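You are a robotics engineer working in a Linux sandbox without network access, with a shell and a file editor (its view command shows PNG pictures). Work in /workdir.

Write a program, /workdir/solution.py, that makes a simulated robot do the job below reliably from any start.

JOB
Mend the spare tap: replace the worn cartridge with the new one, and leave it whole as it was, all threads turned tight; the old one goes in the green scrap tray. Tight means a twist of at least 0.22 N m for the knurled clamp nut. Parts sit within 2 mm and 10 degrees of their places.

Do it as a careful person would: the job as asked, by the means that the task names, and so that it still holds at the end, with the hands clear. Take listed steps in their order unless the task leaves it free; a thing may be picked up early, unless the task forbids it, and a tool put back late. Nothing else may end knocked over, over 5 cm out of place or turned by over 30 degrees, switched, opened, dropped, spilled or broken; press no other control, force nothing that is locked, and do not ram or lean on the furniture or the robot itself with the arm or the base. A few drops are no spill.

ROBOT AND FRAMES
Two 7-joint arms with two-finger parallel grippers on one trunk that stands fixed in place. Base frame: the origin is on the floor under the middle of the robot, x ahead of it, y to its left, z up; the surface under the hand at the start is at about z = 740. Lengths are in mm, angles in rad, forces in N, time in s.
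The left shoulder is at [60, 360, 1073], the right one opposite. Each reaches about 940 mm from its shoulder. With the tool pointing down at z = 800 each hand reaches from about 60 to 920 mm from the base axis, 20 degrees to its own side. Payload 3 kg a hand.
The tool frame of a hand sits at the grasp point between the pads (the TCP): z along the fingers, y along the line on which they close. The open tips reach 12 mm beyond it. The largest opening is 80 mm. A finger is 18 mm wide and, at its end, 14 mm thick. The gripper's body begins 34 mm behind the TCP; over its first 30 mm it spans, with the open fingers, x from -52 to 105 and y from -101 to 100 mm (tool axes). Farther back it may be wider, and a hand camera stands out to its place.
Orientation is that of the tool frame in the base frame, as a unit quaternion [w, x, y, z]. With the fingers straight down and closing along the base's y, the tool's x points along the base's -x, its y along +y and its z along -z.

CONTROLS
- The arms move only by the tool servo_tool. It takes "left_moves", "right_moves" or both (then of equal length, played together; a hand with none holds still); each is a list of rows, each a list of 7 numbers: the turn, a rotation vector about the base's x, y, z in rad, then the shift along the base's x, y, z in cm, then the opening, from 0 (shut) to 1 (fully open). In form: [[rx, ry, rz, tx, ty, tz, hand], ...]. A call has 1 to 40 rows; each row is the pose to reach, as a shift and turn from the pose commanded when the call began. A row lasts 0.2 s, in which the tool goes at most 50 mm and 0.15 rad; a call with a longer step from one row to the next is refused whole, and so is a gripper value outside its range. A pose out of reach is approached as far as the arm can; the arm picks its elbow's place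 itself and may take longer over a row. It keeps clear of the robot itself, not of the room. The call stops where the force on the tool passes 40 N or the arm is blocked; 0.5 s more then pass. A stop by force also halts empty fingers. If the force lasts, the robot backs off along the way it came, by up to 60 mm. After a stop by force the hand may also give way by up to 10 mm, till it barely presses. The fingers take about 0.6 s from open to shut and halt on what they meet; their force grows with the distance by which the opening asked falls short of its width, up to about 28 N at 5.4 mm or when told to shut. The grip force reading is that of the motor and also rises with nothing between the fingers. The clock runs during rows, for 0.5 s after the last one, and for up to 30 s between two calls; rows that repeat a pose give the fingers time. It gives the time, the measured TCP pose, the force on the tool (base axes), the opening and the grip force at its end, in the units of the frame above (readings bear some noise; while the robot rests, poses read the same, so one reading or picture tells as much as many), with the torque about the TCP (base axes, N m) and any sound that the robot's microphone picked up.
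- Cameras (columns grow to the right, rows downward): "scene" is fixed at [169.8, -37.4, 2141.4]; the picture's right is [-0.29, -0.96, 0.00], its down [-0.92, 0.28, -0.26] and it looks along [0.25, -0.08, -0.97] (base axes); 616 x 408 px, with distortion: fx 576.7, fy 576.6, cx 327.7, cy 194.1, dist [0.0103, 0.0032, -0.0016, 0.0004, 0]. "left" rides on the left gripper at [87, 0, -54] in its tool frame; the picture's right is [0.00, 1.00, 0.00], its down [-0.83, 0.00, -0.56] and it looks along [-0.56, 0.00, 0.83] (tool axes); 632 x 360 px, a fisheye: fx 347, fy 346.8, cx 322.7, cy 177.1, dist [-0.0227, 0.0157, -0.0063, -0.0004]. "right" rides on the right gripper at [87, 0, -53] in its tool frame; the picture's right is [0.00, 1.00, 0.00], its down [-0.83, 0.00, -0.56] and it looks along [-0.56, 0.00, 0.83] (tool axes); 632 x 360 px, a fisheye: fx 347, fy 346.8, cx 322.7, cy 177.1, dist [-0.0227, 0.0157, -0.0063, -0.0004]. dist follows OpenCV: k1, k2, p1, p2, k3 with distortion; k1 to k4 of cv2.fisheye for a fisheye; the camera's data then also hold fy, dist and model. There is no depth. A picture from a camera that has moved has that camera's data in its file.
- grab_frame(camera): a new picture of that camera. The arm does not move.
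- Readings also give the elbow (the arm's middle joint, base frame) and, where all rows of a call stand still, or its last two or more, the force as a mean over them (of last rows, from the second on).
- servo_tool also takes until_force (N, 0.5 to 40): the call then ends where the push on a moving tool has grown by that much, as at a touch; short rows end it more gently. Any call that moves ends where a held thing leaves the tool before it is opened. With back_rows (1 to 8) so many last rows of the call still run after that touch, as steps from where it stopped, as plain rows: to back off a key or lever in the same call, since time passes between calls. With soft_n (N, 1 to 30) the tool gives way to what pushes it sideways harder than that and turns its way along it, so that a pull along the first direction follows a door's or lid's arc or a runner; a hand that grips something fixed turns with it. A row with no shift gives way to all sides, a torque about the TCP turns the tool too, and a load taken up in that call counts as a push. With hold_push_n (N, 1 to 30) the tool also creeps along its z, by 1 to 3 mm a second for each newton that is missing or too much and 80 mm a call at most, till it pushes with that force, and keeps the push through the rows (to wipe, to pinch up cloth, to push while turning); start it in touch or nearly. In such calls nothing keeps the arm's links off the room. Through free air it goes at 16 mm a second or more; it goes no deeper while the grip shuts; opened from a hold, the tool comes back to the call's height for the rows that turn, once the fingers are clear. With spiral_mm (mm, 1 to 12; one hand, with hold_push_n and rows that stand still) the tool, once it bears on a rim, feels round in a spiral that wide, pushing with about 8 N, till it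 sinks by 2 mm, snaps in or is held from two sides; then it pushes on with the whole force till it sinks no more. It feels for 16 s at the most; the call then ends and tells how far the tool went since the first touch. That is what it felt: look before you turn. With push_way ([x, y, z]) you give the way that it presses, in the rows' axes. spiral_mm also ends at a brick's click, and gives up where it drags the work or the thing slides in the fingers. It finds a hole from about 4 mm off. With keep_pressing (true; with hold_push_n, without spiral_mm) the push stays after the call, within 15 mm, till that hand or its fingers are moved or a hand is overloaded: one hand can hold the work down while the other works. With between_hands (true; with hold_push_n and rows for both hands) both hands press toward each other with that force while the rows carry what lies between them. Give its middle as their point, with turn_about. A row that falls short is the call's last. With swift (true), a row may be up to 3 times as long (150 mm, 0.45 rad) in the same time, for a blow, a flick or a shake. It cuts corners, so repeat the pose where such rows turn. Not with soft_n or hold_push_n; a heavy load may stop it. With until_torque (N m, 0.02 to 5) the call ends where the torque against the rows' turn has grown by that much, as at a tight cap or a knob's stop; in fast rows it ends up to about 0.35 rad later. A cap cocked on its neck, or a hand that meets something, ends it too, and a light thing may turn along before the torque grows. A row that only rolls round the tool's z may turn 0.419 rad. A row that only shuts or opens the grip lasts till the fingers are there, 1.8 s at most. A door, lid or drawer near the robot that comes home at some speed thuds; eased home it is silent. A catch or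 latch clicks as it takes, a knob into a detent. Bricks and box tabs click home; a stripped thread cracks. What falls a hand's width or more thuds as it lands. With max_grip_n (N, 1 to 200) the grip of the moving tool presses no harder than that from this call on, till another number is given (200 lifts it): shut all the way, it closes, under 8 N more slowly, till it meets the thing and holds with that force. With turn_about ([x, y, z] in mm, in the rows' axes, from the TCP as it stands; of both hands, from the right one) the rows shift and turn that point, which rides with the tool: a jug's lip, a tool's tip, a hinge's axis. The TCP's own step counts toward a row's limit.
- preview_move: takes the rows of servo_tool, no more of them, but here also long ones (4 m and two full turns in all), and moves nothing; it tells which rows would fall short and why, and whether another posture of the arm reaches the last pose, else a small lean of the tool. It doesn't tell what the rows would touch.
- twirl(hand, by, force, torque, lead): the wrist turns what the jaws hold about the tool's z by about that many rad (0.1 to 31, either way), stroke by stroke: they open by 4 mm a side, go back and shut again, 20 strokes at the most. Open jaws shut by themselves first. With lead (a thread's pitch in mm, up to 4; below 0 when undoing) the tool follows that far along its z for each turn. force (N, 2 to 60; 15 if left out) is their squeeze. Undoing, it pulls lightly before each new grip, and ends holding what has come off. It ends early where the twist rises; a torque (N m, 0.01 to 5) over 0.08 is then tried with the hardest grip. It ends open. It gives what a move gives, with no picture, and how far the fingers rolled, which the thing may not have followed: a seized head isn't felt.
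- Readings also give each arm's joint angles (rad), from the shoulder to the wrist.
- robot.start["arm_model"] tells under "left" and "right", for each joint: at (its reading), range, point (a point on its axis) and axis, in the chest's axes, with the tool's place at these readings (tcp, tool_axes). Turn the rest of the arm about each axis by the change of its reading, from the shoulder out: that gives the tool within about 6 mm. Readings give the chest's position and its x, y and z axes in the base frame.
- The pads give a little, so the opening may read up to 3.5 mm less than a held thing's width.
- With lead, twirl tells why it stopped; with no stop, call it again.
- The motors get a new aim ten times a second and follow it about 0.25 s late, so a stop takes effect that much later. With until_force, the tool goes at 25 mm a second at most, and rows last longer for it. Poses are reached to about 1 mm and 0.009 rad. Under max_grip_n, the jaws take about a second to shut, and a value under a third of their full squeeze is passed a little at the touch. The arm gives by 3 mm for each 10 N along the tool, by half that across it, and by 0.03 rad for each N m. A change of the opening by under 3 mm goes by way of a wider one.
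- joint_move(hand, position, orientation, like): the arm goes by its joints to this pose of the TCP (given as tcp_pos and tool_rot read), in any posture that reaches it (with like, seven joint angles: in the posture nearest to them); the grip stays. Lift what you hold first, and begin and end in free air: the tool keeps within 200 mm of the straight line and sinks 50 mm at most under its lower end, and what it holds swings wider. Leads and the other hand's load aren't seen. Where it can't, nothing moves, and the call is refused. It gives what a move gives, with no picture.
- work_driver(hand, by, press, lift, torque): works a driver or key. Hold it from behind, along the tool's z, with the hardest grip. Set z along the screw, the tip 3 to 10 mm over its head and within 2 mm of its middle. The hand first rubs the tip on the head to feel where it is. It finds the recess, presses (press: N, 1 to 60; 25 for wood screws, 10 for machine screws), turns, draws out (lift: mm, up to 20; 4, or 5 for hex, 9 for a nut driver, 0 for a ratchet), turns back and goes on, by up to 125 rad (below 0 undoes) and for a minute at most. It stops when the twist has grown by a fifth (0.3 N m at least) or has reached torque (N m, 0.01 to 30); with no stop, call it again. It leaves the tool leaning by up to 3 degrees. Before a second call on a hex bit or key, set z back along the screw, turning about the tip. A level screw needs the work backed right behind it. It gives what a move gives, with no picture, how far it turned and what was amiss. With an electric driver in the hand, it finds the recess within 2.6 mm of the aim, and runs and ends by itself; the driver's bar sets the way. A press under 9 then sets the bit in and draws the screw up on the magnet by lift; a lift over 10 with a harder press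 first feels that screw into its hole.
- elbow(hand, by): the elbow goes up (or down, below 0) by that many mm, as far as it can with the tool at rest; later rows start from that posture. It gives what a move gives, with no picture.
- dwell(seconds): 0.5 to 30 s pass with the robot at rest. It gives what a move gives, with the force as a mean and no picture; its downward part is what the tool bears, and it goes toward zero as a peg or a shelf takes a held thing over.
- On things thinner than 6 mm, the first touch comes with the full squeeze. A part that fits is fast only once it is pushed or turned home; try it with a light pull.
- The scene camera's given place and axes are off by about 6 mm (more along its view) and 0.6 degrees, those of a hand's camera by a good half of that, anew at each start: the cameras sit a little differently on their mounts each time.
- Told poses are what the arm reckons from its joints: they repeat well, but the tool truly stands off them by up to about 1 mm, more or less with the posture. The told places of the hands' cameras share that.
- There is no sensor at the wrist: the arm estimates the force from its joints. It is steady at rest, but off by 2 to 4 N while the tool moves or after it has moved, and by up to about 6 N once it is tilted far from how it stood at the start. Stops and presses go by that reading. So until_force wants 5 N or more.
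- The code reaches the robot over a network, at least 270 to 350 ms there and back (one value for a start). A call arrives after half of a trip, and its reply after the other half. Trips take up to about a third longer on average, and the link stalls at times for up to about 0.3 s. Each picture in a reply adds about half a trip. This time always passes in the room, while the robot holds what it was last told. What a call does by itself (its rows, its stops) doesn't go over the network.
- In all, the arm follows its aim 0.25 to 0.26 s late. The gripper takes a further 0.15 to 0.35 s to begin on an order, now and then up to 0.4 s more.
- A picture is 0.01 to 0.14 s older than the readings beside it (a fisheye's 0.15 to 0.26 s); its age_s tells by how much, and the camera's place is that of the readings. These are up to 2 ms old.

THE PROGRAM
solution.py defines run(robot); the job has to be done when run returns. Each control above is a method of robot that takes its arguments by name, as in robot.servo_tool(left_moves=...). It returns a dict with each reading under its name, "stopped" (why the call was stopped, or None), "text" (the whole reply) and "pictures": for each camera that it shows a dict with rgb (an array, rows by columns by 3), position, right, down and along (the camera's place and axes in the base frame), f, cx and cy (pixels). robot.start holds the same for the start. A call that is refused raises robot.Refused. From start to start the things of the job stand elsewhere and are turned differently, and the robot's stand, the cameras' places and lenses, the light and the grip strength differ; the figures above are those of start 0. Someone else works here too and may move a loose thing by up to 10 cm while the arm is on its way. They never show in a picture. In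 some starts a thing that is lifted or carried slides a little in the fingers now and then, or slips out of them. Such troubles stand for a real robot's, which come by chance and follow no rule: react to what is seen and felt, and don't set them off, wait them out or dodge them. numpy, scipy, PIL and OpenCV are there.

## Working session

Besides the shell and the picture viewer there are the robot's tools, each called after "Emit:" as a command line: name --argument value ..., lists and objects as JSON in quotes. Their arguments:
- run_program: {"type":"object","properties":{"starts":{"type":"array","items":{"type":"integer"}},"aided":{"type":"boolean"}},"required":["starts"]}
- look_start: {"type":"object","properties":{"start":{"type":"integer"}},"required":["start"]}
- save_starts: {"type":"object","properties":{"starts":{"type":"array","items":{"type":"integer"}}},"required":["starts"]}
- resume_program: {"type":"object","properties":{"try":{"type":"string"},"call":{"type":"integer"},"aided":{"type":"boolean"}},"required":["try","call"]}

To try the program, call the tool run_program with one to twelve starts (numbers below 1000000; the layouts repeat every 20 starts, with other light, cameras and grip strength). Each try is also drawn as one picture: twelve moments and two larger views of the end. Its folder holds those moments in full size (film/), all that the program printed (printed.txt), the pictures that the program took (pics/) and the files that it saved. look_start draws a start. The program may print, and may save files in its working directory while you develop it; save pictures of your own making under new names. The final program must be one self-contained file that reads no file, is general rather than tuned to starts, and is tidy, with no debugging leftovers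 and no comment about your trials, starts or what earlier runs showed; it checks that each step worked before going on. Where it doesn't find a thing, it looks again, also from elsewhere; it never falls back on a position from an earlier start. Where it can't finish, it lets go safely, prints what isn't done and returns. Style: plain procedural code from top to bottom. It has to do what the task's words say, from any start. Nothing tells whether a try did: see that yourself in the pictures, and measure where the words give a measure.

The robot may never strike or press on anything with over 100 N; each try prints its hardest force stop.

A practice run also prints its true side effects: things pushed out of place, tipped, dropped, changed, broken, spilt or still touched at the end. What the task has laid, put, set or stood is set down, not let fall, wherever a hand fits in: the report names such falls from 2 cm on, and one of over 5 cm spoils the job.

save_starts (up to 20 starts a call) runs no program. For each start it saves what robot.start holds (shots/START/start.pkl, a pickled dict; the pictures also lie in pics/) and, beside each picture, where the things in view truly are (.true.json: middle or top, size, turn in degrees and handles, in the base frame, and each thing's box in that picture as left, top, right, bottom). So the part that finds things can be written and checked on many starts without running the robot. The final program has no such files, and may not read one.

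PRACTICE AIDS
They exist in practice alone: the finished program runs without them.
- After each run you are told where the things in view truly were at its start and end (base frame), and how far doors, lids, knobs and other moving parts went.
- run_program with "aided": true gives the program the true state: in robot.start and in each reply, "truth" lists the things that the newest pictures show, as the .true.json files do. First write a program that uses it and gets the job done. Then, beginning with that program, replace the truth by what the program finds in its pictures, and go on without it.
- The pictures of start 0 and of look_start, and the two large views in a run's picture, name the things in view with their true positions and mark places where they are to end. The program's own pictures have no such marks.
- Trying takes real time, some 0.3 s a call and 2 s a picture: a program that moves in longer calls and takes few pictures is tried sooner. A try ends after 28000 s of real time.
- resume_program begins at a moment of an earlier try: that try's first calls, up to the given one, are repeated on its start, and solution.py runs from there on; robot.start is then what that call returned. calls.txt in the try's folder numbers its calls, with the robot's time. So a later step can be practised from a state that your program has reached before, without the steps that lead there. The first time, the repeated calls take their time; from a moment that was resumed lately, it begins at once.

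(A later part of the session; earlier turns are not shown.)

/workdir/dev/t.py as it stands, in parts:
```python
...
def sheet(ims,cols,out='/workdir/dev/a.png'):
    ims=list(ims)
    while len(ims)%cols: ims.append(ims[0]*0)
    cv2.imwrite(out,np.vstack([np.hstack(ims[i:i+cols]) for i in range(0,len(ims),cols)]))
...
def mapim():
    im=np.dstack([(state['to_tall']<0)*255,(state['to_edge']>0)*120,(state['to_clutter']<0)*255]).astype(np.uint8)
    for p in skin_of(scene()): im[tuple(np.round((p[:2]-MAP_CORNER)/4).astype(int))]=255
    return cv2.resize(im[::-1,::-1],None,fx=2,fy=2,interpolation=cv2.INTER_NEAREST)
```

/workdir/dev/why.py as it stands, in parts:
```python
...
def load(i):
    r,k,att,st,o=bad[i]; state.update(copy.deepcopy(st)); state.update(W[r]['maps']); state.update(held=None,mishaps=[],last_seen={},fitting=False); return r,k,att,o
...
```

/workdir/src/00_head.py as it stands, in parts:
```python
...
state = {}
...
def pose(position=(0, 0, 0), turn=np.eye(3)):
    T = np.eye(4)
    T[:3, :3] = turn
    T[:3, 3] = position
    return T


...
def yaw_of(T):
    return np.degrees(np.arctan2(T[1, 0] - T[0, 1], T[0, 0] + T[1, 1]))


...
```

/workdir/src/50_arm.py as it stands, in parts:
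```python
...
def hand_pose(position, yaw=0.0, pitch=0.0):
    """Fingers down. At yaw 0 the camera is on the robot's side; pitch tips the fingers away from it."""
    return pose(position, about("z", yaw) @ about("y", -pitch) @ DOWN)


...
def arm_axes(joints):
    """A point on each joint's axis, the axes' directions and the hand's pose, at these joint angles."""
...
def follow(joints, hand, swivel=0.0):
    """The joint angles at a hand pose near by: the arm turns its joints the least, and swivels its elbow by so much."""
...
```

```bash
cd /workdir && cat dev/hook.py dev/c5.py dev/c7.py dev/brief.sh dev/t.py; cat dev/mc.py; ls runs | tail -20; ls dev
```

```text
# ================= dev hooks
import pickle,time,traceback
LOG=[]
def log(*a): LOG.append(' '.join(str(x) for x in a))
np.set_printoptions(precision=1,suppress=True,linewidth=200)
NAMES=dict(lever='spare tap lever',dome='brass dome',nut='knurled clamp nut',ring='thrust ring',old='worn cartridge',new='new cartridge',tray='green scrap tray',body='spare tap body',leaflet='tap leaflet')
KN={};N=[];TAG=[''];CALLS=[0]
HALF=dict(old=39,new=39,ring=4.5,nut=13,dome=21.5,lever=12,tray=14,leaflet=0)
def true_pose(k,t):
    c=np.array(t['centre'],float)
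    if k=='body':
        R=about('z',t['yaw']+90); return pose([*(c-R@[0,-38,0])[:2],740],R)
    if k=='lever':
        R=about('z',t['yaw']+90)@about('y',-t['tilt']); return pose(c-R@[-33.5,0,12],R)
    R=about('z',t['yaw'])@about('y',t['tilt']); return pose(c-R@[0,0,HALF[k]],R)
def upd(r):
    for t in r.get('truth',[]):
        for k,n in NAMES.items():
            if t['name']==n and 'centre' in t: KN[k]=t
def TP(k): return true_pose(k,KN[k])
def st(k): t=KN.get(k); return 'TRUE %s(c=%s yaw %d tilt %d)'%(k,t['centre'],t['yaw'],t['tilt']) if t else ''
def cen(k,T): return apply(T,{'body':(0,-38,68),'lever':(-33.5,0,12)}.get(k,(0,0,HALF.get(k,0))))
def desc(T): return '%s yaw %.1f tilt %.1f'%(T[:3,3],yaw_of(T),tilt_of(T))
def cdesc(k,T): return 'c=%s yaw %.1f tilt %.1f'%(cen(k,T),yaw_of(T),tilt_of(T)) if T is not None else 'None'
_take_in=take_in
def take_in(r):
    upd(r); state['reply']=r; s=r.get('stopped')
    try: return _take_in(r)
    finally:
        H=state['hand']
        log('     t=%.0f %s y%.0f t%.0f F%s Tz%.2f w%.1f q%s el=%d %s'%(r['clock'],H[:3,3],hand_yaw(H),180-tilt_of(H),r['right_force'],r['right_torque'][2],r['right_grip_width'],np.array(r['right_joint angles']),r['right_elbow'][1],'STOP '+s.replace('the force on the tool changed by as much as was asked','TOUCH').replace(' (right hand)','').split('; the comm')[0][:110] if s else ''),r.get('sound') or '')
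def take_shot():
    r=state['robot'].grab_frame(camera='right'); upd(r); L=state['reply']
    N.append(dict(tag=TAG[0],held=state.get('held'),truth=dict(KN),tcp=L['right_tcp_pos'],rot=L['right_tool_rot'],width=L['right_grip_width'],pic=r['pictures']['right'],
      state=pickle.loads(pickle.dumps({k:v for k,v in state.items() if k not in('robot','reply','to_clutter','to_edge','to_tall')}))))
    if 'to_tall' in state: MAPS.update({k:state[k] for k in('to_clutter','to_edge','to_tall')})
    log('     shot',len(N)-1)
    return make_shot(r['pictures']['right'],state['hand'],state['width'])
MAPS={};DEPTH=[0]
QS=[]
_quality=quality
def quality(name,T,shots):
    q=_quality(name,T,shots); QS.append((q,name,T)); return q
def traced(fn):
    def f(*a,**k):
        name=next((x for x in a if isinstance(x,str)),state.get('held') or '')
        if fn.__name__ in('pick','set_down','put_on','tighten','unscrew','nudge','swivel_to'): TAG[0]=fn.__name__+' '+name; log('#',TAG[0])
        n=len(QS); t=time.process_time()
        DEPTH[0]+=fn.__name__ in('plan_rest','plan_nudge')
        try: r=fn(*a,**k); DEPTH[0]-=fn.__name__ in('plan_rest','plan_nudge')
        except (Setback,Trouble) as e: log('  !!',fn.__name__,name,e); raise
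        dt=time.process_time()-t
        if fn.__name__ in('confirm','check_grasp','check_seat','examine','search') and QS[n:]:
            mine=[x for x in QS[n:] if x[1]==name][:3 if fn.__name__=='confirm' else None]
            q,_,T=max(mine,key=lambda x:x[0]) if fn.__name__ not in('examine','search') else (r[0],0,r[1])
            log('  ',fn.__name__,name,a[-1] if fn.__name__=='search' else '%.2f'%r[0] if fn.__name__=='examine' else r,'q=%.2f'%q,cdesc(name,T),'| grasp '+desc(inverse(state['hand'])@T)+' was '+desc(state['grasp']) if fn.__name__=='check_grasp' else '',st(name),'%.1fs'%dt if dt>1 else '')
        if fn.__name__ in('plan_grasp','plan_rest','plan_nudge') and (fn.__name__!='plan_grasp' or not DEPTH[0]):
            log('  ',fn.__name__,name,r and 'cost %.1f hand %s y%.0f lean %.0f fall %.1f'%(r['cost'],r['hand'][:3,3],hand_yaw(r['hand']),hand_lean(r['hand']),r.get('fall',0))+(' shift %s top %s'%(r['shift'],r['on_top']) if 'shift' in r else ''),'%.1fs'%dt)
        return r
    return f
for _n in ('pick','set_down','put_on','tighten','unscrew','confirm','check_grasp','check_seat','examine','search','plan_grasp','plan_rest','plan_nudge','nudge','swivel_to','locate','check_groove'): globals()[_n]=traced(globals()[_n])
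CHECK={};RESUME=None;DROP=None;DROPS={}
def snap(): return pickle.dumps({k:v for k,v in state.items() if k not in('robot','reply','to_clutter','to_edge','to_tall')})
def dump(): pickle.dump(N,open('data.pkl','wb')); pickle.dump(MAPS,open('maps.pkl','wb')); pickle.dump(CHECK,open('check.pkl','wb')); open('log.txt','w').write('\n'.join(LOG)+'\n')
class Proxy:
    def __init__(s,r): s.r=r; s.start=r.start; s.Refused=r.Refused
    def __getattr__(s,k):
        def f(**a):
            CALLS[0]+=1
            if CALLS[0]>LIMIT[0]: raise RuntimeError('call limit')
            return getattr(s.r,k)(**a)
        return f
LIMIT=[2000]
_persist=persist
def persist(step,name):
    def one(name):
        i=[k for k,x in enumerate(ALLSTEPS) if x[0] is step and x[1]==name]
        if i: CHECK[CALLS[0]]=(i[0],snap(),pickle.dumps(DROPS)); log('@',CALLS[0],step.__name__,name)
        return step(name)
    return _persist(one,name)
ALLSTEPS=list(STEPS)
_move=move
def move(target,step=40.0,**o):
    name=state['held']
    if name and name in DROPS:
        L=np.linalg.norm(target[:3,3]-state['hand'][:3,3])*(2 if o else 1); DROPS[name]-=L
        if DROPS[name]<0:
            share=1+DROPS.pop(name)/L
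            way=between(state['hand'],target,step); k=min(int(share*len(way)),len(way)-1,30)
            rows=[row_to(h) for h in way[:k+2]]
            rows+=[list(rows[-1]) for _ in range(3)]
            for r in rows[k:]: r[6]=min(1.0,(state['width']+12)/80)
            log('  ** DROP',name,'at',way[k][:3,3])
            _take_in(state['robot'].servo_tool(right_moves=rows)); move_up=raised(state['hand'],0)
            state['opening']=rows[-1][6]; forget(name); raise Setback('injected drop')
    return _move(target,step,**o)
_run=run
def run(robot):
    global STEPS,RNG
    robot=Proxy(robot)
    RNG=np.random.default_rng(int(abs(robot.start['right_tcp_pos'][0]*10+robot.start['right_tcp_pos'][1]*1000)))
    if DROP:
        for k in DROP: DROPS[k]=RNG.uniform(30,550 if k in('old','new') else 1100)
    try:
        if RESUME:
            d='/workdir/runs/%s/'%RESUME[0]; i,st_,dr=pickle.load(open(d+'check.pkl','rb'))[RESUME[1]]
            CALLS[0]=RESUME[1]; LIMIT[0]+=RESUME[1]; MAPS.update(pickle.load(open(d+'maps.pkl','rb'))); MAPS.update({k:np.where(v<0,0.5-ndimage.distance_transform_edt(v<0),ndimage.distance_transform_edt(v>=0)-0.5)*MAP_CELL for k,v in MAPS.items()}); state.update(MAPS); state.update(pickle.loads(st_)); state['robot']=robot; state.setdefault('arm',pickle.load(open('/workdir/shots/0/start.pkl','rb'))['arm_model']['right']); state.setdefault('chest',pose((0,0,1073)))
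            if not DROP: DROPS.update(pickle.loads(dr))
            take_in(robot.start)
            for step,name,words in STEPS[i:RESUME[2] if len(RESUME)>2 else None]: persist(step,name)
            print('done'); withdraw()
        else: _run(robot)
    except Exception: log(traceback.format_exc()); print(traceback.format_exc()[-300:])
    finally: dump()
DROP=['lever','dome','nut','ring','old','new']
RESUME=('023_start8',87)
#!/bin/bash
# brief.sh RUN : the notable lines of a log
grep -v "shot " /workdir/runs/$1/log.txt | awk '/^     t=/ { if ($0 ~ /STOP/ && $0 !~ /TOUCH|it sank|twist at/ || $0 ~ /crack/) {sub(/F\[.*STOP/,"STOP"); sub(/stopped in row/,"row"); print}; next } /^@/ {at=$2; next} /^   search/ {next} /check_grasp.* True/ {next} /confirm.* True|check_seat/ { if (match($0,/q=0\.[0-3][0-5]/)) print; next } /plan_/ { if ($0 !~ /cost [0-9]?[0-9]\.[0-9] /) print; next} /^#/ {next} /!!|\*\*/ {print $0 " (@" at ")"; next} {sub(/\| grasp.*TRUE/,"TRUE"); print}' | sed 's/  */ /g; s/\.0//g' | cut -c1-${2:-170}
import pickle,glob,time,sys,json
import numpy as np
np.set_printoptions(precision=2,suppress=True,linewidth=180)
for f in sorted(glob.glob('/workdir/src/*.py')): exec(compile(open(f).read(),f,'exec'))
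state['mount']=np.eye(4)
def q2R(q): return Rotation.from_quat([q[1],q[2],q[3],q[0]]).as_matrix()
def loadN(run):
    N=pickle.load(open(glob.glob('/workdir/runs/'+run+'/data.pkl')[0],'rb'))
    for n in N:
        n['shot']=make_shot(n['pic'],pose(n['tcp'],q2R(n['rot'])),n['width']); n['shot']['rgb']=n['pic']['rgb']
    return N
def draw(shot,shapes,others=[],z=3,size=(210,240),centre=None,sp=4):
    P,px,nn=seen_lines(shapes,shot,others,sp)
    rgb=shot['rgb']
    im=cv2.resize(rgb[:,:,::-1],None,fx=z,fy=z,interpolation=cv2.INTER_CUBIC)
    for p in px: cv2.circle(im,tuple(np.round(((p+.5)*z-.5)*8).astype(int)),8,(255,255,0),-1,cv2.LINE_AA,3)
    c=(project(shot,np.array(centre,float)) if centre is not None else (px.min(0)+px.max(0))/2 if len(px) else np.array([316,180]))
    x0=int(np.clip(c[0]-size[0]/2,0,632-size[0])); y0=int(np.clip(c[1]-size[1]/2,0,360-size[1]))
    return im[int(y0*z):int(y0*z)+int(size[1]*z),int(x0*z):int(x0*z)+int(size[0]*z)][::-1,::-1].copy()
def sheet(ims,cols,out='/workdir/dev/a.png'):
    ims=list(ims)
    while len(ims)%cols: ims.append(ims[0]*0)
    cv2.imwrite(out,np.vstack([np.hstack(ims[i:i+cols]) for i in range(0,len(ims),cols)]))
def stack(names): 
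    out=list(SHAPES['body'])
    for k in names: out+=placed(SHAPES[k],SEAT[k])
    return out
def desc(T): return '%s yaw %.1f tilt %.1f'%(T[:3,3],yaw_of(T),tilt_of(T))
def mdesc(): M=state['mount']; return 'mount %s %s'%(M[:3,3],np.degrees(Rotation.from_matrix(M[:3,:3]).as_rotvec()))
HALF=dict(old=39,new=39,ring=4.5,nut=13,dome=21.5,lever=12,tray=14,leaflet=0)
def true_pose(k,t):
    c=np.array(t['centre'],float)
    if k=='body':
        R=about('z',t['yaw']+90); return pose([*(c-R@[0,-38,0])[:2],740],R)
    if k=='lever':
        R=about('z',t['yaw']+90)@about('y',-t['tilt']); return pose(c-R@[-33.5,0,12],R)
    R=about('z',t['yaw'])@about('y',t['tilt']); return pose(c-R@[0,0,HALF[k]],R)
def world(n): return {k:true_pose(k,t) for k,t in n['truth'].items() if k!='leaflet'}
def restore(run,i,N=None):
    N=N or loadN(run); state.update(pickle.load(open('/workdir/runs/'+run+'/maps.pkl','rb'))); state.update(pickle.loads(pickle.dumps(N[i]['state']))); resign(); return N
def resign():
    for k in ('to_clutter','to_edge','to_tall'):
        b=state[k]<0; state[k]=np.where(b,0.5-ndimage.distance_transform_edt(b),ndimage.distance_transform_edt(~b)-0.5)*MAP_CELL
def mapim():
    im=np.dstack([(state['to_tall']<0)*255,(state['to_edge']>0)*120,(state['to_clutter']<0)*255]).astype(np.uint8)
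    for p in skin_of(scene()): im[tuple(np.round((p[:2]-MAP_CORNER)/4).astype(int))]=255
    return cv2.resize(im[::-1,::-1],None,fx=2,fy=2,interpolation=cv2.INTER_NEAREST)
# Monte Carlo of recovery plans: mc.py SEED N
exec(open('/workdir/dev/t.py').read())
import copy,collections
from scipy.optimize import least_squares
AM=pickle.load(open('/workdir/shots/0/start.pkl','rb'))['arm_model']['right']; NPRE=[0]
def fk(q):
    T=np.eye(4)
    for a,p,x in zip(q-np.array(AM['at']),np.array(AM['point']),np.array(AM['axis'])):
        R=rotation(x*a); T=T@pose(p-R@p,R)
    return pose((0,0,1073))@T@pose(AM['tcp'],np.array(AM['tool_axes']).T)
def ik(h):
    lo,hi=np.array(AM['range']).T; lo=lo.copy(); hi=hi.copy(); lo[2],hi[2]=-.6,.6
    q0=np.array([.3,.2,0,2.4,0,.5,np.clip(.4-np.radians(hand_yaw(h)),-3.5,2)])
    def f(q): T=fk(q); return np.r_[(T[:3,3]-h[:3,3])/100,turn_between(h,T),.001*q[2]]
    r=least_squares(f,q0,bounds=(lo,hi),max_nfev=40); return r.x,np.abs(r.fun[:6]).max()
def in_reach(h): NPRE[0]+=1; return ik(h)[1]<.01
W={**pickle.load(open('/workdir/dev/w0.pkl','rb')),**pickle.load(open('/workdir/dev/w1.pkl','rb'))}
rng=np.random.default_rng(int(sys.argv[1]))
def land(k,a,b):
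    for _ in range(200):
        if k=='lever': att=rng.choice([0,90,-90,130,-130,180],p=[.3,.2,.2,.1,.1,.1]); R=about('xz',(att,rng.uniform(0,360)))
        else:
            att=rng.choice([0,90,180],p={'old':[.2,.8,0],'new':[.2,.8,0],'ring':[.95,.05,0],'nut':[.4,.2,.4],'dome':[.45,.15,.4]}[k]); R=about('zyz',(rng.uniform(0,360),att,rng.uniform(0,360)))
        u=np.clip(rng.uniform(-.2,1.2),0,1); p=a+u*(b-a)+np.r_[rng.normal(0,45,2),0]
        T=pose(p-R@SKINS[k].mean(0),R); sk=apply(T,SKINS[k]); T[2,3]+=floor_at(p)-sk[:,2].min()
        others=scene(k)
        gap=lambda T:distance(others,apply(T,SKINS[k])[apply(T,SKINS[k])[:,2]>floor_at(p)+2]).min()
        if gap(T)<0 or on_map('to_tall',sk).min()<0: continue
        if att==90 and k!='lever' and rng.random()<.6:
            d=np.cross(R[:,2],UP)*rng.choice([-1,1]); L=rng.exponential(80)
            for _ in range(int(L/2)):
                T2=shifted(T,2*d); sk=apply(T2,SKINS[k])
                if gap(T2)<0 or on_map('to_tall',sk).min()<0 or floor_at(sk.mean(0))!=floor_at(p): break
                T=T2
        return att,T
def setup():
    r=list(W)[rng.integers(len(W))]; k,a,b,st=W[r]['cases'][rng.integers(10)]
    state.update(copy.deepcopy(st)); state.update(W[r]['maps']); state.update(held=None,mishaps=[],last_seen={})
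    state['turning_place']=state['at']['body'][:2,3]+(-50,60)
    state['front']=0
    att,T=land(k,a,b); state['at'][k]=T
    return r,k,att,T
def hold(k,g):
    T=pose_of(k); forget(k); state.update(held=k,grasp=inverse(g['hand'])@T,width=g['width'],hand=g['hand'],fitting=g['rank']==0)
def recover(k):
    out=[]
    for i in range(6):
        T=pose_of(k); g=plan_grasp(k,T,0) or plan_grasp(k,T,3)
        if not g:
            nb=[o for o in state['at'] if o in SEAT and o!=k]
            o=[o for o in nb if np.linalg.norm((pose_of(o)-T)[:2,3])<180 and plan_grasp(k,T,3,o)]
            if o: out.append('room-'+o[0]); del state['at'][o[0]]; continue
            n=plan_nudge(k)
            if not n: return out+['NOGRASP']
            state['at'][k]=n['end']; out.append('nudge(%d,l%d,c%d)'%(n['key'][1],hand_lean(n['hand']),n['cost'])); continue
        if g['rank']==0 and k!='old': return out+['ok']
        hold(k,g)
        p=k=='old' and plan_rest(k,tray_spots())
        if p: return out+['tray%d'%hand_lean(p['hand']),'ok']
        p=plan_rest(k,free_spots(k))
        if not p: return out+['NOREST']
        state['held']=None; state['at'][k]=p['settled']; out.append('r%d(%d>%d,f%d)'%(g['rank'],hand_lean(g['hand']),hand_lean(p['hand']),p['fall']))
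    return out+['LOOP']
if __name__=='__main__':
    C=collections.Counter(); bad=[]
    for i in range(int(sys.argv[2])):
        r,k,att,T=setup(); st=copy.deepcopy({x:state[x] for x in('at','stack')}); t=time.time()
        o=recover(k); C[o[-1]]+=1
        loc=apply(inverse(st['at']['body']),middle_of(k,T))
        print(i,r[9:],k,att,loc.round().astype(int),' '.join(o),'%.0fs'%(time.time()-t),NPRE[0],flush=True); NPRE[0]=0
        if o[-1]!='ok': bad.append((r,k,att,st,o))
    print(C); pickle.dump(bad,open('/workdir/dev/bad%s.pkl'%sys.argv[1],'wb'))
015_start22
016_start22
017_start22
018_start22
019_start1
019_start16
019_start3
019_start5
020_start1
021_start1
022_start1
022_start3
022_start5
023_start7
023_start8
024_start7
025_start7
026_start8
027_start10
027_start9
a.png
a1.py
b.png
bad1.pkl
bad2.pkl
brief.sh
build.sh
bundle.pkl
bundle.py
c1.py
c2.py
c3.py
c4.py
c5.py
c6.py
c7.py
cam.py
e1.py
e2.py
e3.py
e4.py
e5.py
e6.py
e7.py
e8.py
hook.py
lib0.py
log.sh
mc.py
mc1.txt
mc2.txt
mont.py
mounts.pkl
scenes0.png
scenes1.png
src_v1
src_v2
t.py
t1.py
t2.py
t3.py
t4.py
t5.py
t6.py
t7.py
t8.py
w0.pkl
w1.pkl
why.py
worlds.py
```

```bash
cd /workdir && dev/brief.sh 027_start9 200 | tail -70
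```

```text
 ** DROP lever at [ 609.5 -413.3 864.3] (@13)
 !! set_down lever injected drop (@13)
 examine lever 0.55 q=0.55 c=[ 582.1 -346.1 749.2] yaw 15.2 tilt 91.9 TRUE lever(c=[582, -346, 751] yaw 0 tilt 89) 15.8s
 plan_grasp lever None 0s
 plan_grasp lever None 0.2s
 t=97 [ 515.4 -376.7 776.5] y45 t22 STOP row 7: the arm was blocked (forearm on something outside) 
 examine lever 0.58 q=0.58 c=[ 582.3 -346.3 749.5] yaw 14.5 tilt 91.2 TRUE lever(c=[582, -346, 751] yaw 0 tilt 89) 3.4s
 !! nudge lever it does not let itself be pushed (@22)
 !! pick lever it does not let itself be pushed (@22)
 plan_grasp lever None 0s
 plan_grasp lever None 0.2s
 examine lever 0.55 q=0.55 c=[ 595.3 -339.7 749.2] yaw 12.5 tilt 91.3 TRUE lever(c=[595, -339, 751] yaw -2 tilt 89) 2.4s
 !! pick lever there was no room to grip it (@43)
 plan_grasp lever None 0s
 plan_grasp lever None 0.2s
 examine lever 0.58 q=0.58 c=[ 590.2 -330.2 749.2] yaw 2.1 tilt 90 TRUE lever(c=[590, -329, 751] yaw -13 tilt 89) 2.5s
 !! pick lever there was no room to grip it (@67)
 plan_grasp lever None 0s
 plan_grasp lever None 0.2s
 plan_nudge lever None 12.8s
 !! nudge lever there is no room to grip it (@86)
 !! pick lever there is no room to grip it (@86)
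```

```bash
cd /workdir && grep -n -B14 -A4 "forearm" runs/027_start9/log.txt | cut -c1-200; grep -n "confirm body" runs/027_start9/log.txt | head -2; python3 - <<'E'
exec(open('/workdir/dev/t.py').read())
S=pickle.load(open('/workdir/shots/0/start.pkl','rb'))
print(S['arm_model']['right'])
E
```

```text
41-     t=56 [ 575.3 -420.6  864.8] y135 t0 F[-0.1, 0.5, -1.3] Tz-0.12 w80.0 q[-0.4  0.3  0.3  2.3 -0.2  0.6 -2.4] el=-404  
42-     shot 9
43-   search lever resting q=0.55 c=[ 582.1 -346.1  749.2] yaw 15.2 tilt 91.9  TRUE lever(c=[582.0, -346.0, 751.0] yaw 0 tilt 89) 2.2s
44-   search lever leaning q=0.16 c=[ 588.5 -356.3  755.4] yaw 146.8 tilt 158.4  TRUE lever(c=[582.0, -346.0, 751.0] yaw 0 tilt 89) 13.2s
45-   examine lever 0.55 q=0.55 c=[ 582.1 -346.1  749.2] yaw 15.2 tilt 91.9  TRUE lever(c=[582.0, -346.0, 751.0] yaw 0 tilt 89) 15.8s
46-# pick lever
47-   plan_grasp lever None 0.0s
48-   plan_grasp lever None 0.2s
49-# nudge lever
50-   plan_nudge lever cost 11.8 hand [ 518.1 -373.5  759.5] y45 lean 22 fall 0.0 shift [28.6 16.5  0. ] top False 13.0s
51-     t=91 [ 500.5 -391.9  865. ] y45 t22 F[0.0, 0.9, -0.3] Tz-0.16 w0.0 q[-0.5  0.1  0.5  2.6  1.   0.3 -1.8] el=-375  
52-     t=92 [ 498.7 -392.   823.8] y45 t22 F[-0.5, 0.8, -2.4] Tz-0.22 w0.0 q[-0.5  0.2  0.5  2.6  1.2  0.2 -2. ] el=-398  
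53-     shot 10
54-   confirm lever True q=0.54 c=[ 582.2 -345.8  749.2] yaw 15.1 tilt 91.9  TRUE lever(c=[582.0, -346.0, 751.0] yaw 0 tilt 89) 
55:     t=97 [ 515.4 -376.7  776.5] y45 t22 F[-1.2, 0.3, -1.7] Tz-0.19 w0.0 q[-0.5  0.5  0.5  2.5  1.4  0.  -2.2] el=-423 STOP stopped in row 7: the arm was blocked (forearm on something outside) 
56-     t=99 [ 496.5 -395.   840.9] y45 t22 F[0.7, 1.7, -3.5] Tz-0.26 w0.0 q[-0.5  0.2  0.5  2.6  1.1  0.2 -1.9] el=-387  
57-     t=100 [ 496.7 -394.8  866.2] y45 t22 F[-0.8, 1.2, -2.3] Tz-0.20 w79.5 q[-0.5  0.1  0.4  2.7  1.   0.3 -1.8] el=-374  
58-     t=102 [ 550.9 -367.3  864.1] y60 t0 F[-0.4, 2.0, -1.8] Tz-0.16 w79.5 q[-0.2  0.2  0.2  2.4 -0.1  0.5 -1. ] el=-376  
59-     shot 11
26:   confirm body True q=0.44 c=[ 560.3 -225.8  807.7] yaw 0.1 tilt 0.0  TRUE body(c=[560.0, -225.0, 808.0] yaw -90 tilt 0) 
{'at': [0.0178, -0.39095, -0.00471, 2.38936, -0.00279, 1.14092, 0.01414], 'range': [[-2.86234, 2.86234], [-1.72788, 1.72788], [-2.86234, 2.86234], [0.10472, 3.03687], [-2.86234, 2.86234], [-0.57596, 3.12414], [-3.64774, 2.07694]], 'point': [[60.0, -360.0, 0.0], [60.0, -360.0, 0.0], [-60.4, -362.1, 292.2], [15.9, -361.2, 323.6], [399.5, -355.9, 239.4], [399.5, -355.9, 239.4], [487.7, -354.7, 132.6]], 'axis': [[0.0, 0.0, 1.0], [-0.0177, 0.9998, 0.0], [-0.3809, -0.0068, 0.9246], [-0.0133, 0.9999, 0.0018], [0.9098, 0.0129, -0.4148], [-0.0145, 0.9999, -0.0007], [0.0022, -0.0006, -1.0]], 'slides': [False, False, False, False, False, False, False], 'tcp': [487.9, -354.8, 32.6], 'tool_axes': [[-1.0, -0.0004, -0.0022], [-0.0004, 1.0, -0.0006], [0.0022, -0.0006, -1.0]]}
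```

```bash
cd /workdir && dev/brief.sh 027_start10 200 | tail -50; ls runs/027_start9 runs/027_start9/film
```

```text
 t=41 [ 460.2 -186.3 940. ] y-0 t3 STOP row 9: the held thing left the tool 
 !! pick lever it slipped out of the fingers (@13)
 examine lever 0.38 q=0.38 c=[ 375.2 -190.7 779.5] yaw -108.4 tilt 176.5 TRUE lever(c=[377, -189, 770] yaw -99 tilt 151) 16.7s
 examine lever 0.59 q=0.59 c=[ 376.7 -189.2 769.8] yaw -24 tilt 150.9 TRUE lever(c=[377, -189, 770] yaw -99 tilt 151) 13.2s
 plan_grasp lever None 0s
 plan_grasp lever cost 2038.7 hand [ 371.7 -188.4 778.4] y174 lean 66 fall 1.9 0.9s
 !! pick lever the fingers did not get hold of it (@19)
 examine lever 0.63 q=0.63 c=[ 377.2 -189.2 768.9] yaw -27.5 tilt 151.3 TRUE lever(c=[377, -189, 770] yaw -99 tilt 151) 12.9s
 plan_grasp lever None 0s
 plan_grasp lever cost 2039.8 hand [ 346.4 -186.5 759.4] y150 lean 7 fall 4.9 1.1s
 ** DROP lever at [ 465.6 -394.8 928.4] (@37)
 !! set_down lever injected drop (@37)
 examine lever 09 q=09 c=[ 446.3 -385.7 758.7] yaw 89.6 tilt 118.9 TRUE lever(c=[381, -499, 752] yaw -65 tilt 0) 9.3s
 examine lever 0.12 q=0.12 c=[ 386.8 -205.9 777.6] yaw -91.1 tilt 84.8 TRUE lever(c=[381, -499, 752] yaw -65 tilt 0) 15.3s
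 examine lever 0.28 q=0.28 c=[623.8 175.8 794. ] yaw -61.6 tilt 51.8 TRUE lever(c=[381, -499, 752] yaw -65 tilt 0) 7.6s
 examine lever 0.22 q=0.22 c=[628.6 156.8 776.6] yaw 125 tilt 127.8 TRUE lever(c=[381, -499, 752] yaw -65 tilt 0) 7.3s
 examine lever 04 q=04 c=[ 666.3 -382. 791.7] yaw 3.9 tilt 127.7 TRUE lever(c=[381, -499, 752] yaw -65 tilt 0) 7.5s
 !! locate lever the lever was not found (@143)
runs/027_start9:
calls.txt
check.pkl
data.pkl
film
film.png
log.txt
maps.pkl
pics
printed.txt
solution.py

runs/027_start9/film:
00_0s.png
01_14s.png
02_39s.png
03_51s.png
04_74s.png
05_97s.png
06_127s.png
07_143s.png
08_161s.png
09_186s.png
10_220s.png
11_240s.png
```

```bash
cd /workdir && python3 - <<'E'
exec(open('/workdir/dev/t.py').read())
S=pickle.load(open('/workdir/shots/0/start.pkl','rb'))
state['arm']=S['arm_model']['right']; state['chest']=pose((0,0,1073))
q=follow(np.array([-0.5,0.5,0.5,2.5,1.4,0,-2.2]),hand_pose((515.4,-376.7,776.5),45,22))
p,a,T=arm_axes(q); print(q); print(p); print(a); print(T)
E
grep -h "blocked" runs/*/log.txt | cut -c1-220
```

```text
[-0.49  0.45  0.52  2.47  1.36  0.06 -2.19]
[[  60.   -360.   1073.  ]
 [  60.   -360.   1073.  ]
 [ 181.52 -425.33 1357.33]
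 [ 257.66 -419.7  1326.05]
 [ 443.19 -347.38  987.5 ]
 [ 443.19 -347.38  987.5 ]
 [ 488.9  -403.15  869.23]]
[[ 0.    0.    1.  ]
 [ 0.47  0.88  0.  ]
 [ 0.38 -0.21  0.9 ]
 [ 0.02  0.98  0.22]
 [ 0.28  0.2  -0.94]
 [ 0.94  0.13  0.31]
 [ 0.26  0.26 -0.93]]
[[  -0.66   -0.71    0.26  515.4 ]
 [  -0.66    0.71    0.26 -376.7 ]
 [  -0.37    0.     -0.93  776.5 ]
 [   0.      0.      0.      1.  ]]
     t=208 [ 590.1 -368.3  893.3] y10 t0 F[-1.8, -0.4, 0.2] Tz-0.02 w33.1 q7=0.05 el=-429 STOP stopped in row 3: the arm was blocked 
     t=214 [ 591.7 -367.1  891.1] y10 t0 F[-2.4, 0.9, 0.9] Tz-0.14 w33.1 q7=0.07 el=-429 STOP stopped in row 2: the arm was blocked 
     t=220 [ 591.8 -367.2  889.1] y10 t1 F[-0.7, 0.3, 0.6] Tz-0.12 w33.1 q7=0.07 el=-430 STOP stopped in row 2: the arm was blocked (forearm on something outside) 
     t=225 [ 593.9 -367.9  889.2] y10 t1 F[-2.1, 0.8, -0.2] Tz-0.13 w33.1 q7=0.07 el=-430 STOP stopped in row 2: the arm was blocked (forearm on something outside) 
     t=231 [ 594.2 -367.5  887.7] y11 t1 F[-2.7, -0.3, -0.2] Tz-0.11 w33.1 q7=0.08 el=-430 STOP stopped in row 2: the arm was blocked 
     t=237 [ 596.7 -368.1  887.8] y11 t2 F[-1.0, 0.7, 0.6] Tz-0.06 w33.1 q7=0.09 el=-429 STOP stopped in row 2: the arm was blocked (forearm on something outside) 
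     t=243 [ 597.7 -367.7  886.2] y11 t2 F[-0.7, -0.1, -0.4] Tz-0.11 w33.1 q7=0.10 el=-430 STOP stopped in row 2: the arm was blocked (forearm on something outside) 
     t=249 [ 596.1 -366.4  885.8] y11 t2 F[-1.6, 0.0, 1.0] Tz-0.12 w33.1 q7=0.09 el=-429 STOP stopped in row 2: the arm was blocked 
     t=255 [ 596.9 -366.7  879.3] y11 t2 F[-1.4, 0.6, 0.7] Tz-0.14 w33.1 q7=0.07 el=-417 STOP stopped in row 2: the arm was blocked (forearm on something outside) 
     t=263 [ 589.9 -366.5  845.2] y10 t0 F[-1.3, 0.2, -0.7] Tz-0.03 w33.1 q7=0.09 el=-429 STOP stopped in row 3: the arm was blocked 
     t=268 [ 590.5 -364.8  841.3] y10 t0 F[-1.7, -0.5, 1.4] Tz-0.08 w33.1 q7=0.09 el=-430 STOP stopped in row 2: the arm was blocked (forearm on something outside) 
     t=274 [ 591.7 -365.7  840. ] y10 t0 F[-0.9, -0.3, -0.1] Tz-0.05 w33.1 q7=0.10 el=-429 STOP stopped in row 2: the arm was blocked (forearm on something outside) 
     t=281 [ 593.  -365.2  837.1] y10 t1 F[-1.0, 1.0, 0.4] Tz-0.08 w33.1 q7=0.11 el=-430 STOP stopped in row 2: the arm was blocked (forearm on something outside) 
     t=287 [ 594.3 -365.3  835.5] y11 t1 F[-1.6, -0.3, -0.2] Tz-0.13 w33.1 q7=0.11 el=-429 STOP stopped in row 2: the arm was blocked (forearm on something outside) 
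     t=293 [ 596.  -365.8  834.4] y11 t1 F[-1.0, -0.7, 0.0] Tz-0.05 w33.1 q7=0.12 el=-429 STOP stopped in row 2: the arm was blocked (forearm on something outside) 
     t=299 [ 596.1 -365.7  831.6] y11 t1 F[-1.8, 0.1, -0.1] Tz-0.12 w33.1 q7=0.13 el=-429 STOP stopped in row 2: the arm was blocked 
     t=305 [ 596.5 -365.8  829.2] y11 t2 F[-0.9, -0.4, 1.3] Tz-0.09 w33.1 q7=0.13 el=-430 STOP stopped in row 2: the arm was blocked 
     t=311 [ 596.9 -365.7  825.6] y11 t2 F[-2.8, -1.9, 0.8] Tz-0.07 w33.1 q7=0.14 el=-430 STOP stopped in row 2: the arm was blocked (forearm on something outside) 
     t=316 [ 597.1 -365.1  827.6] y11 t2 F[-0.7, 0.3, 0.1] Tz-0.08 w33.1 q7=0.14 el=-429 STOP stopped in row 2: the arm was blocked 
     t=325 [ 590.2 -366.6  836.3] y11 t0 F[0.2, 0.6, 0.7] Tz0.04 w33.1 q7=0.09 el=-429 STOP stopped in row 2: the arm was blocked 
     t=331 [ 590.6 -366.1  834. ] y11 t0 F[-1.3, -0.5, 1.1] Tz-0.14 w33.1 q7=0.09 el=-429 STOP stopped in row 2: the arm was blocked (forearm on something outside) 
     t=336 [ 590.7 -365.7  830.5] y11 t0 F[-1.0, -0.9, -0.9] Tz-0.03 w33.1 q7=0.10 el=-429 STOP stopped in row 2: the arm was blocked 
     t=342 [ 592.4 -366.1  828.9] y11 t1 F[-1.5, 0.0, -0.8] Tz-0.07 w33.1 q7=0.11 el=-429 STOP stopped in row 2: the arm was blocked 
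     t=348 [ 592.7 -365.7  825.2] y11 t1 F[-0.5, 0.7, 0.0] Tz-0.15 w33.1 q7=0.12 el=-429 STOP stopped in row 2: the arm was blocked (forearm on something outside) 
     t=355 [ 594.4 -365.8  818.1] y11 t1 F[-0.6, -0.1, -0.8] Tz-0.12 w33.1 q7=0.07 el=-416 STOP stopped in row 2: the arm was blocked 
     t=695 [ 504.8 -307.6 1099.3] y92 t14 F[-0.6, 0.1, -1.0] Tz-0.02 w80.0 q7=-0.85 el=-538 STOP stopped in row 15: the arm was blocked (forearm on something outside) 
     t=696 [ 486.4 -304.  1099.4] y76 t11 F[0.0, -0.7, -1.8] Tz-0.01 w80.0 q7=-0.58 el=-546 STOP stopped in row 4: the arm was blocked (forearm on something outside) 
     t=698 [ 484.3 -303.7 1098.9] y74 t10 F[2.0, -1.6, -4.5] Tz-0.05 w80.0 q7=-0.59 el=-534 STOP stopped in row 2: the arm was blocked (forearm on something outside) 
     t=700 [ 465.9 -299.9 1099.8] y57 t6 F[-0.3, -0.5, -1.7] Tz-0.11 w80.0 q7=-0.30 el=-543 STOP stopped in row 5: the arm was blocked 
     t=702 [ 463.7 -299.6 1098.7] y56 t6 F[0.4, 1.9, -1.7] Tz-0.10 w80.0 q7=-0.30 el=-535 STOP stopped in row 2: the arm was blocked 
     t=704 [ 448.2 -298.5 1099. ] y42 t3 F[-0.2, -0.2, -2.3] Tz-0.05 w80.0 q7=-0.07 el=-543 STOP stopped in row 4: the arm was blocked 
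     t=706 [ 446.4 -298.8 1098.6] y40 t3 F[1.5, 0.0, -1.3] Tz-0.08 w80.0 q7=-0.08 el=-529 STOP stopped in row 2: the arm was blocked (forearm on something outside) 
     t=944 [ 469.8 -300.4  926.4] y73 t0 F[1.4, 1.7, -2.5] Tz-0.06 w80.0 q7=-0.54 el=-540 STOP stopped in row 11: the arm was blocked (forearm on something outside) 
     t=945 [ 468.7 -299.4  932.6] y74 t0 F[2.5, 0.9, -2.7] Tz-0.18 w80.0 q7=-0.57 el=-529 STOP stopped in row 2: the arm was blocked 
     t=947 [ 468.3 -297.8  961.2] y74 t0 F[1.2, 0.4, -2.1] Tz-0.19 w80.0 q7=-0.58 el=-540 STOP stopped in row 3: the arm was blocked (forearm on something outside) 
     t=949 [ 468.1 -295.6  971.8] y74 t0 F[0.3, -0.1, -3.0] Tz0.00 w80.0 q7=-0.61 el=-531 STOP stopped in row 2: the arm was blocked (forearm on something outside) 
     t=994 [ 470.  -301.4  942.9] y75 t0 F[2.1, 0.2, -1.6] Tz-0.10 w80.0 q7=-0.58 el=-539 STOP stopped in row 2: the arm was blocked (forearm on something outside) 
     t=996 [ 468.2 -298.3  948.4] y75 t0 F[0.8, 0.6, -3.6] Tz-0.13 w80.0 q7=-0.58 el=-541 STOP stopped in row 2: the arm was blocked (forearm on something outside) 
     t=413 [ 453.1 -289.1  991.4] y36 t3 F[-0.4, 0.5, -0.4] Tz0.12 w63.4 q[ 0.8 -0.4 -0.6  2.6 -0.3  0.9 -0.2] el=-432 STOP stopped in row 4: the arm was blocked (forearm on something outside) 
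     t=418 [ 443.  -405.9  992.7] y-46 t1 F[-1.6, 0.5, 0.5] Tz0.08 w63.4 q[ 0.4 -0.4 -0.6  2.7 -0.3  0.9  0.9] el=-427 STOP stopped in row 12: the arm was blocked 
     t=420 [ 443.8 -390.3  992.9] y-40 t1 F[0.5, 0.5, 0.3] Tz0.10 w63.4 q[ 0.4 -0.4 -0.5  2.7 -0.3  0.9  0.8] el=-428 STOP stopped in row 3: the arm was blocked 
     t=423 [ 442.6 -394.5  990.7] y-34 t1 F[-1.6, -1.2, 0.8] Tz0.04 w63.4 q[ 0.4 -0.4 -0.5  2.7 -0.3  0.9  0.7] el=-420 STOP stopped in row 3: the arm was blocked (forearm on something outside) 
     t=428 [ 442.7 -404.7  991.7] y-9 t1 F[-1.2, 0.1, 0.4] Tz0.04 w63.4 q[ 0.4 -0.4 -0.5  2.7 -0.3  0.9  0.3] el=-421 STOP stopped in row 6: the arm was blocked (forearm on something outside) 
     t=202 [ 390.8 -361.6  995.9] y-69 t37 F[-0.9, 1.5, 0.8] Tz0.16 w63.0 q[ 0.1 -0.4 -0.4  2.7  0.4  1.2  0.7] el=-395 STOP stopped in row 10: the arm was blocked (hand on something outside) 
     t=212 [ 391.6 -362.   994.6] y-69 t37 F[0.8, 0.0, 0.6] Tz0.19 w63.0 q[ 0.3 -0.4 -0.6  2.7  0.4  1.2  0.8] el=-423 STOP stopped in row 10: the arm was blocked 
     t=218 [ 392.3 -361.6  995.4] y-69 t37 F[2.3, 1.4, 0.9] Tz0.31 w63.0 q[ 0.3 -0.4 -0.6  2.7  0.4  1.2  0.8] el=-421 STOP stopped in row 10: the arm was blocked (hand on something outside) 
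     t=225 [ 392.  -361.4  995.2] y-70 t37 F[1.8, 2.0, 1.4] Tz0.26 w63.0 q[ 0.3 -0.4 -0.6  2.7  0.4  1.2  0.8] el=-420 STOP stopped in row 10: the arm was blocked 
     t=237 [ 391.7 -361.1  995.6] y-70 t37 F[1.1, 1.0, -0.1] Tz0.11 w63.0 q[ 0.3 -0.4 -0.5  2.7  0.4  1.2  0.8] el=-418 STOP stopped in row 10: the arm was blocked 
     t=244 [ 391.  -361.9  995.3] y-70 t37 F[1.7, 0.9, 2.3] Tz0.19 w63.0 q[ 0.2 -0.4 -0.5  2.7  0.4  1.2  0.8] el=-415 STOP stopped in row 10: the arm was blocked 
     t=250 [ 391.7 -361.5  994.8] y-70 t37 F[2.9, 0.5, 1.4] Tz0.29 w63.0 q[ 0.2 -0.4 -0.5  2.7  0.4  1.2  0.8] el=-415 STOP stopped in row 10: the arm was blocked 
     t=257 [ 391.4 -360.7  994.9] y-69 t37 F[1.7, -0.1, 1.7] Tz0.33 w63.0 q[ 0.2 -0.4 -0.5  2.7  0.4  1.2  0.8] el=-413 STOP stopped in row 10: the arm was blocked (hand on something outside) 
     t=263 [ 391.  -361.6  995.6] y-69 t37 F[-0.3, 0.3, 0.7] Tz0.14 w63.0 q[ 0.2 -0.4 -0.5  2.7  0.4  1.2  0.8] el=-413 STOP stopped in row 10: the arm was blocked (hand on something outside) 
     t=271 [ 391.2 -361.7  995.3] y-69 t37 F[-0.1, 2.2, 0.9] Tz0.19 w63.0 q[ 0.2 -0.4 -0.5  2.7  0.4  1.2  0.8] el=-412 STOP stopped in row 10: the arm was blocked 
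     t=279 [ 373.7 -325.3  995.9] y-63 t26 F[1.2, -1.7, 1.2] Tz0.07 w63.0 q[ 0.3 -0.6 -0.4  2.8  0.3  1.   0.9] el=-417 STOP stopped in row 8: the arm was blocked (forearm on something outside) 
     t=286 [ 390.7 -349.4  993.9] y-69 t37 F[1.9, -0.3, 1.3] Tz0.10 w63.0 q[ 0.3 -0.4 -0.5  2.7  0.4  1.2  0.8] el=-417 STOP stopped in row 10: the arm was blocked (hand on something outside) 
     t=401 [ 401.8 -164.8  988.6] y59 t0 F[0.2, -0.2, 1.5] Tz-0.02 w80.1 q[ 1.1 -0.4 -0.6  2.7 -0.3  0.9 -0.2] el=-445 STOP stopped in row 11: the arm was blocked (forearm on something outside) 
     t=864 [ 387.3 -262.3  992.5] y4 t18 F[0.7, -1.8, 0.1] Tz-0.05 w48.6 q[ 0.4 -0.7 -0.1  3.  -0.4  0.6  0.5] el=-428 STOP stopped in row 11: the arm was blocked (forearm on something outside) 
     t=877 [ 381.1 -203.2  993.3] y156 t33 F[1.2, -3.5, 0.4] Tz-0.02 w38.5 q[ 0.6 -0.6 -0.1  3.  -1.   0.4 -1.4] el=-436 STOP stopped in row 20: the arm was blocked (forearm on something outside) 
     t=889 [ 383.3 -211.3  993.1] y154 t32 F[1.2, -2.0, 0.5] Tz0.02 w38.5 q[ 0.5 -0.7 -0.1  3.  -0.9  0.4 -1.5] el=-435 STOP stopped in row 20: the arm was blocked (forearm on something outside) 
     t=898 [ 389.2 -255.4  992.3] y5 t18 F[1.7, -1.4, 0.0] Tz-0.06 w48.6 q[ 0.4 -0.7 -0.2  3.  -0.4  0.6  0.5] el=-429 STOP stopped in row 11: the arm was blocked 
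     t=97 [ 515.4 -376.7  776.5] y45 t22 F[-1.2, 0.3, -1.7] Tz-0.19 w0.0 q[-0.5  0.5  0.5  2.5  1.4  0.  -2.2] el=-423 STOP stopped in row 7: the arm was blocked (forearm on something outside) 
```

View /workdir/runs/027_start9/film/05_97s.png

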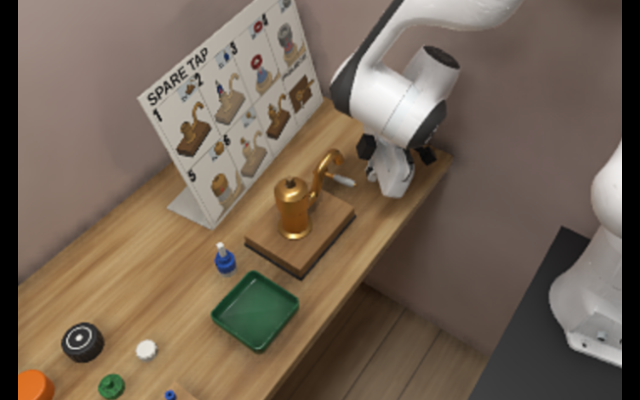

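```bash
cd /workdir && grep -A14 "y174 lean 66" runs/027_start10/log.txt | cut -c1-200; grep -h "^     t=" runs/02[2-7]*/log.txt | grep -o "q\[.*\]" | tr -d 'q[]' | python3 -c "
import sys,numpy as np
Q=np.array([[float(x) for x in l.split()] for l in sys.stdin if len(l.split())==7]); print(len(Q)); print(np.percentile(Q,[0,1,5,50,95,99,100],axis=0))"
```

```text
   plan_grasp lever cost 2038.7 hand [ 371.7 -188.4  778.4] y174 lean 66 fall 1.9 0.9s
     t=95 [ 363.  -221.4  973.6] y122 t31 F[-0.4, 0.8, 2.2] Tz0.00 w28.1 q[-0.4 -1.7  1.5  3.   1.6  1.2 -2.4] el=-168  
     t=96 [ 363.6 -220.2  970.7] y123 t31 F[-0.9, -0.2, 2.4] Tz0.10 w28.1 q[-0.4 -1.7  1.5  3.   1.6  1.2 -2.4] el=-168  
     shot 11
   confirm lever True q=0.69 c=[ 377.2 -188.4  769.8] yaw -24.1 tilt 150.9  TRUE lever(c=[377.0, -189.0, 770.0] yaw -99 tilt 151) 
     t=97 [ 364.4 -219.   967. ] y124 t32 F[-1.7, 1.0, 2.6] Tz0.10 w28.1 q[-0.4 -1.7  1.5  3.   1.6  1.2 -2.4] el=-173  
     t=98 [ 364.4 -218.9  967.1] y124 t32 F[-1.2, 0.6, 3.4] Tz0.13 w28.1 q[-0.4 -1.7  1.5  3.   1.6  1.2 -2.4] el=-173  
     t=100 [ 364.1 -217.8  965. ] y125 t32 F[-1.6, 0.5, 3.2] Tz0.16 w28.1 q[-0.4 -1.7  1.5  3.   1.6  1.2 -2.4] el=-175  
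  !! pick lever the fingers did not get hold of it
@ 37 take_off lever
     t=102 [ 364.3 -217.7  994.9] y125 t32 F[0.1, 1.4, 1.2] Tz0.00 w80.0 q[-0.4 -1.6  1.3  3.   1.4  1.1 -2.4] el=-172  
# swivel_to 
     t=103 [ 364.4 -217.7  994.9] y125 t32 F[-1.1, 0.7, 1.3] Tz0.04 w80.0 q[-0.3 -1.5  1.3  3.   1.4  1.  -2.4] el=-179  
# swivel_to 
     t=104 [ 364.4 -217.8  994.6] y125 t32 F[-1.0, -0.2, 2.0] Tz0.09 w80.0 q[-0.3 -1.3  1.2  3.   1.3  0.8 -2.4] el=-204  
1723
[[-2.1   -1.7   -2.3    0.4   -2.    -0.6   -3.6  ]
 [-1.7   -1.4   -0.6    0.5   -1.     0.    -3.156]
 [-0.9   -0.8   -0.4    1.3   -0.3    0.3   -2.2  ]
 [ 0.3    0.     0.1    2.4    0.     0.7   -0.1  ]
 [ 0.9    0.9    1.5    2.9    0.9    1.5    1.4  ]
 [ 1.2    1.1    2.378  3.     2.378  1.9    1.878]
 [ 2.3    1.6    2.5    3.     2.7    2.2    2.1  ]]
```

```bash
cd /workdir && cat dev/worlds.py; cat dev/why.py; cp -r src dev/src_v3
```

```text
# builds dev/worlds.pkl: for each saved layout the state after each nominal step
exec(open('/workdir/dev/t.py').read())
import copy
def in_reach(h): return True
out={}
for r in sys.argv[2:]:
    N=loadN(r); W=world(N[5]); sh=[n['shot'] for n in N[:6]]
    state.update(mount=np.eye(4),at={},stack=['old','ring','nut','dome','lever'],held=None,last_seen={},mishaps=[],fitting=True)
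    learn_wood(sh[:2]); T=W['body']
    for k in (2,3,6): T=fit(tap_shapes(),T,sh[:k],[],STANDING,(10,8,6,4,3,2,1.5,1),mount_freedom=(4,4,6,.006,.006,.006))
    state['at']={'body':T,'tray':W['tray'],'new':W['new']}; map_bench(sh); line='%s tap %s'%(r[4:],T[:2,3].round())
    cases=[];t=time.time()
    def snap(k,a,b): cases.append((k,a,b,copy.deepcopy({x:state[x] for x in('at','stack')})))
    for k in ('lever','dome','nut','ring','old'):
        P=pose_of(k); g=plan_grasp(k,P,0)
        forget(k); state.update(held=k,grasp=inverse(g['hand'])@P,width=g['width'],hand=g['hand'])
        p=plan_rest(k,free_spots(k) if k!='old' else tray_spots()); state['held']=None; snap(k,P[:3,3],p['settled'][:3,3]); state['at'][k]=p['settled']
        line+=' %s%s'%(k[0],(p['hand'][:2,3]-T[:2,3]).round().astype(int))
    for k in ('new','ring','nut','dome','lever'):
        g=plan_grasp(k,pose_of(k),0); line+=' %s'%(g and 'y%.0f'%hand_yaw(g['hand'])); P=state['at'].pop(k); snap(k,P[:3,3],T[:3,3]); state['stack'].append(k)
    print(line,'%.0fs'%(time.time()-t))
    out[r]=dict(cases=cases,maps={k:state[k] for k in('to_clutter','to_edge','to_tall')})
pickle.dump(out,open(sys.argv[1],'wb'))
import sys; sys.argv=['',0,0]; __name__='x'
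exec(open('/workdir/dev/mc.py').read())
bad=pickle.load(open('/workdir/dev/bad1.pkl','rb'))+pickle.load(open('/workdir/dev/bad2.pkl','rb'))
def load(i):
    r,k,att,st,o=bad[i]; state.update(copy.deepcopy(st)); state.update(W[r]['maps']); state.update(held=None,mishaps=[],last_seen={},fitting=False); return r,k,att,o
def labels(k):
    L=['clutter','tall']
    for n in state['at']:
        if n not in(k,'body'): L+=[n]*len(SHAPES[n])
    L+=['self']*len(SHAPES[k])+['neck','board','board']+['spout']*8+[n for n in state['stack'] for _ in SHAPES[n]]
    return L
def why(i):
    r,k,att,o=load(i); T=pose_of(k); obs=scene(k,'body')+placed(SHAPES[k],T)+placed(tap_shapes(),state['at']['body']); L=labels(k); res=[]
    G=grasps(k,T,3)
    for g in G:
        hover=backed(g['hand'],45); out=[]
        for hands in ([g['hand'],backed(g['hand'],22)]+way_down(hover),way_down(g['hand'])):
            pts=np.concatenate([hand_points(h,g['width']+7) for h in hands]); gg=np.r_[gaps(pts,obs),pts[:,2].min()-TABLE]; out.append((gg.min(),(L+['table'])[gg.argmin()]))
        res.append((out[0][0],out,g))
    res.sort(key=lambda x:-x[0])
    print(i,r[9:],k,att,apply(inverse(state['at']['body']),middle_of(k,T)).round(),o[-1],len(G),'|',' ; '.join('%.0f %s/%.0f %s y%d l%d'%(*x[1][0],*x[1][1],hand_yaw(x[2]['hand']),hand_lean(x[2]['hand'])) for x in res[:2]))
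```

```bash
cd /workdir && cat > dev/e9.py <<'E'
exec(open('/workdir/dev/t.py').read())
import copy
W={**pickle.load(open('/workdir/dev/w0.pkl','rb')),**pickle.load(open('/workdir/dev/w1.pkl','rb'))}
ims=[]
for r in W:
    k,a,b,st=W[r]['cases'][5]
    state.update(copy.deepcopy(st)); state.update(W[r]['maps']); state.update(held=None)
    im=mapim()
    ims.append(im[160:470,170:560].copy()); print(r,state['at']['body'][:2,3].round(),yaw_of(state['at']['body']).round())
sheet(ims,4)
E
python3 dev/e9.py
```

```text
012_start20 [ 560. -187.] -0.0
012_start21 [ 510. -187.] -0.0
012_start22 [ 560. -237.] -0.0
012_start23 [ 611. -187.] -0.0
012_start24 [ 560. -187.] -0.0
022_start3 [ 610. -187.] -0.0
012_start25 [ 460. -187.] -0.0
012_start26 [ 560. -187.] -0.0
012_start27 [ 510. -187.] -0.0
012_start28 [ 460. -187.] -0.0
012_start29 [ 560. -187.] 0.0
019_start16 [ 510. -287.] 0.0
```

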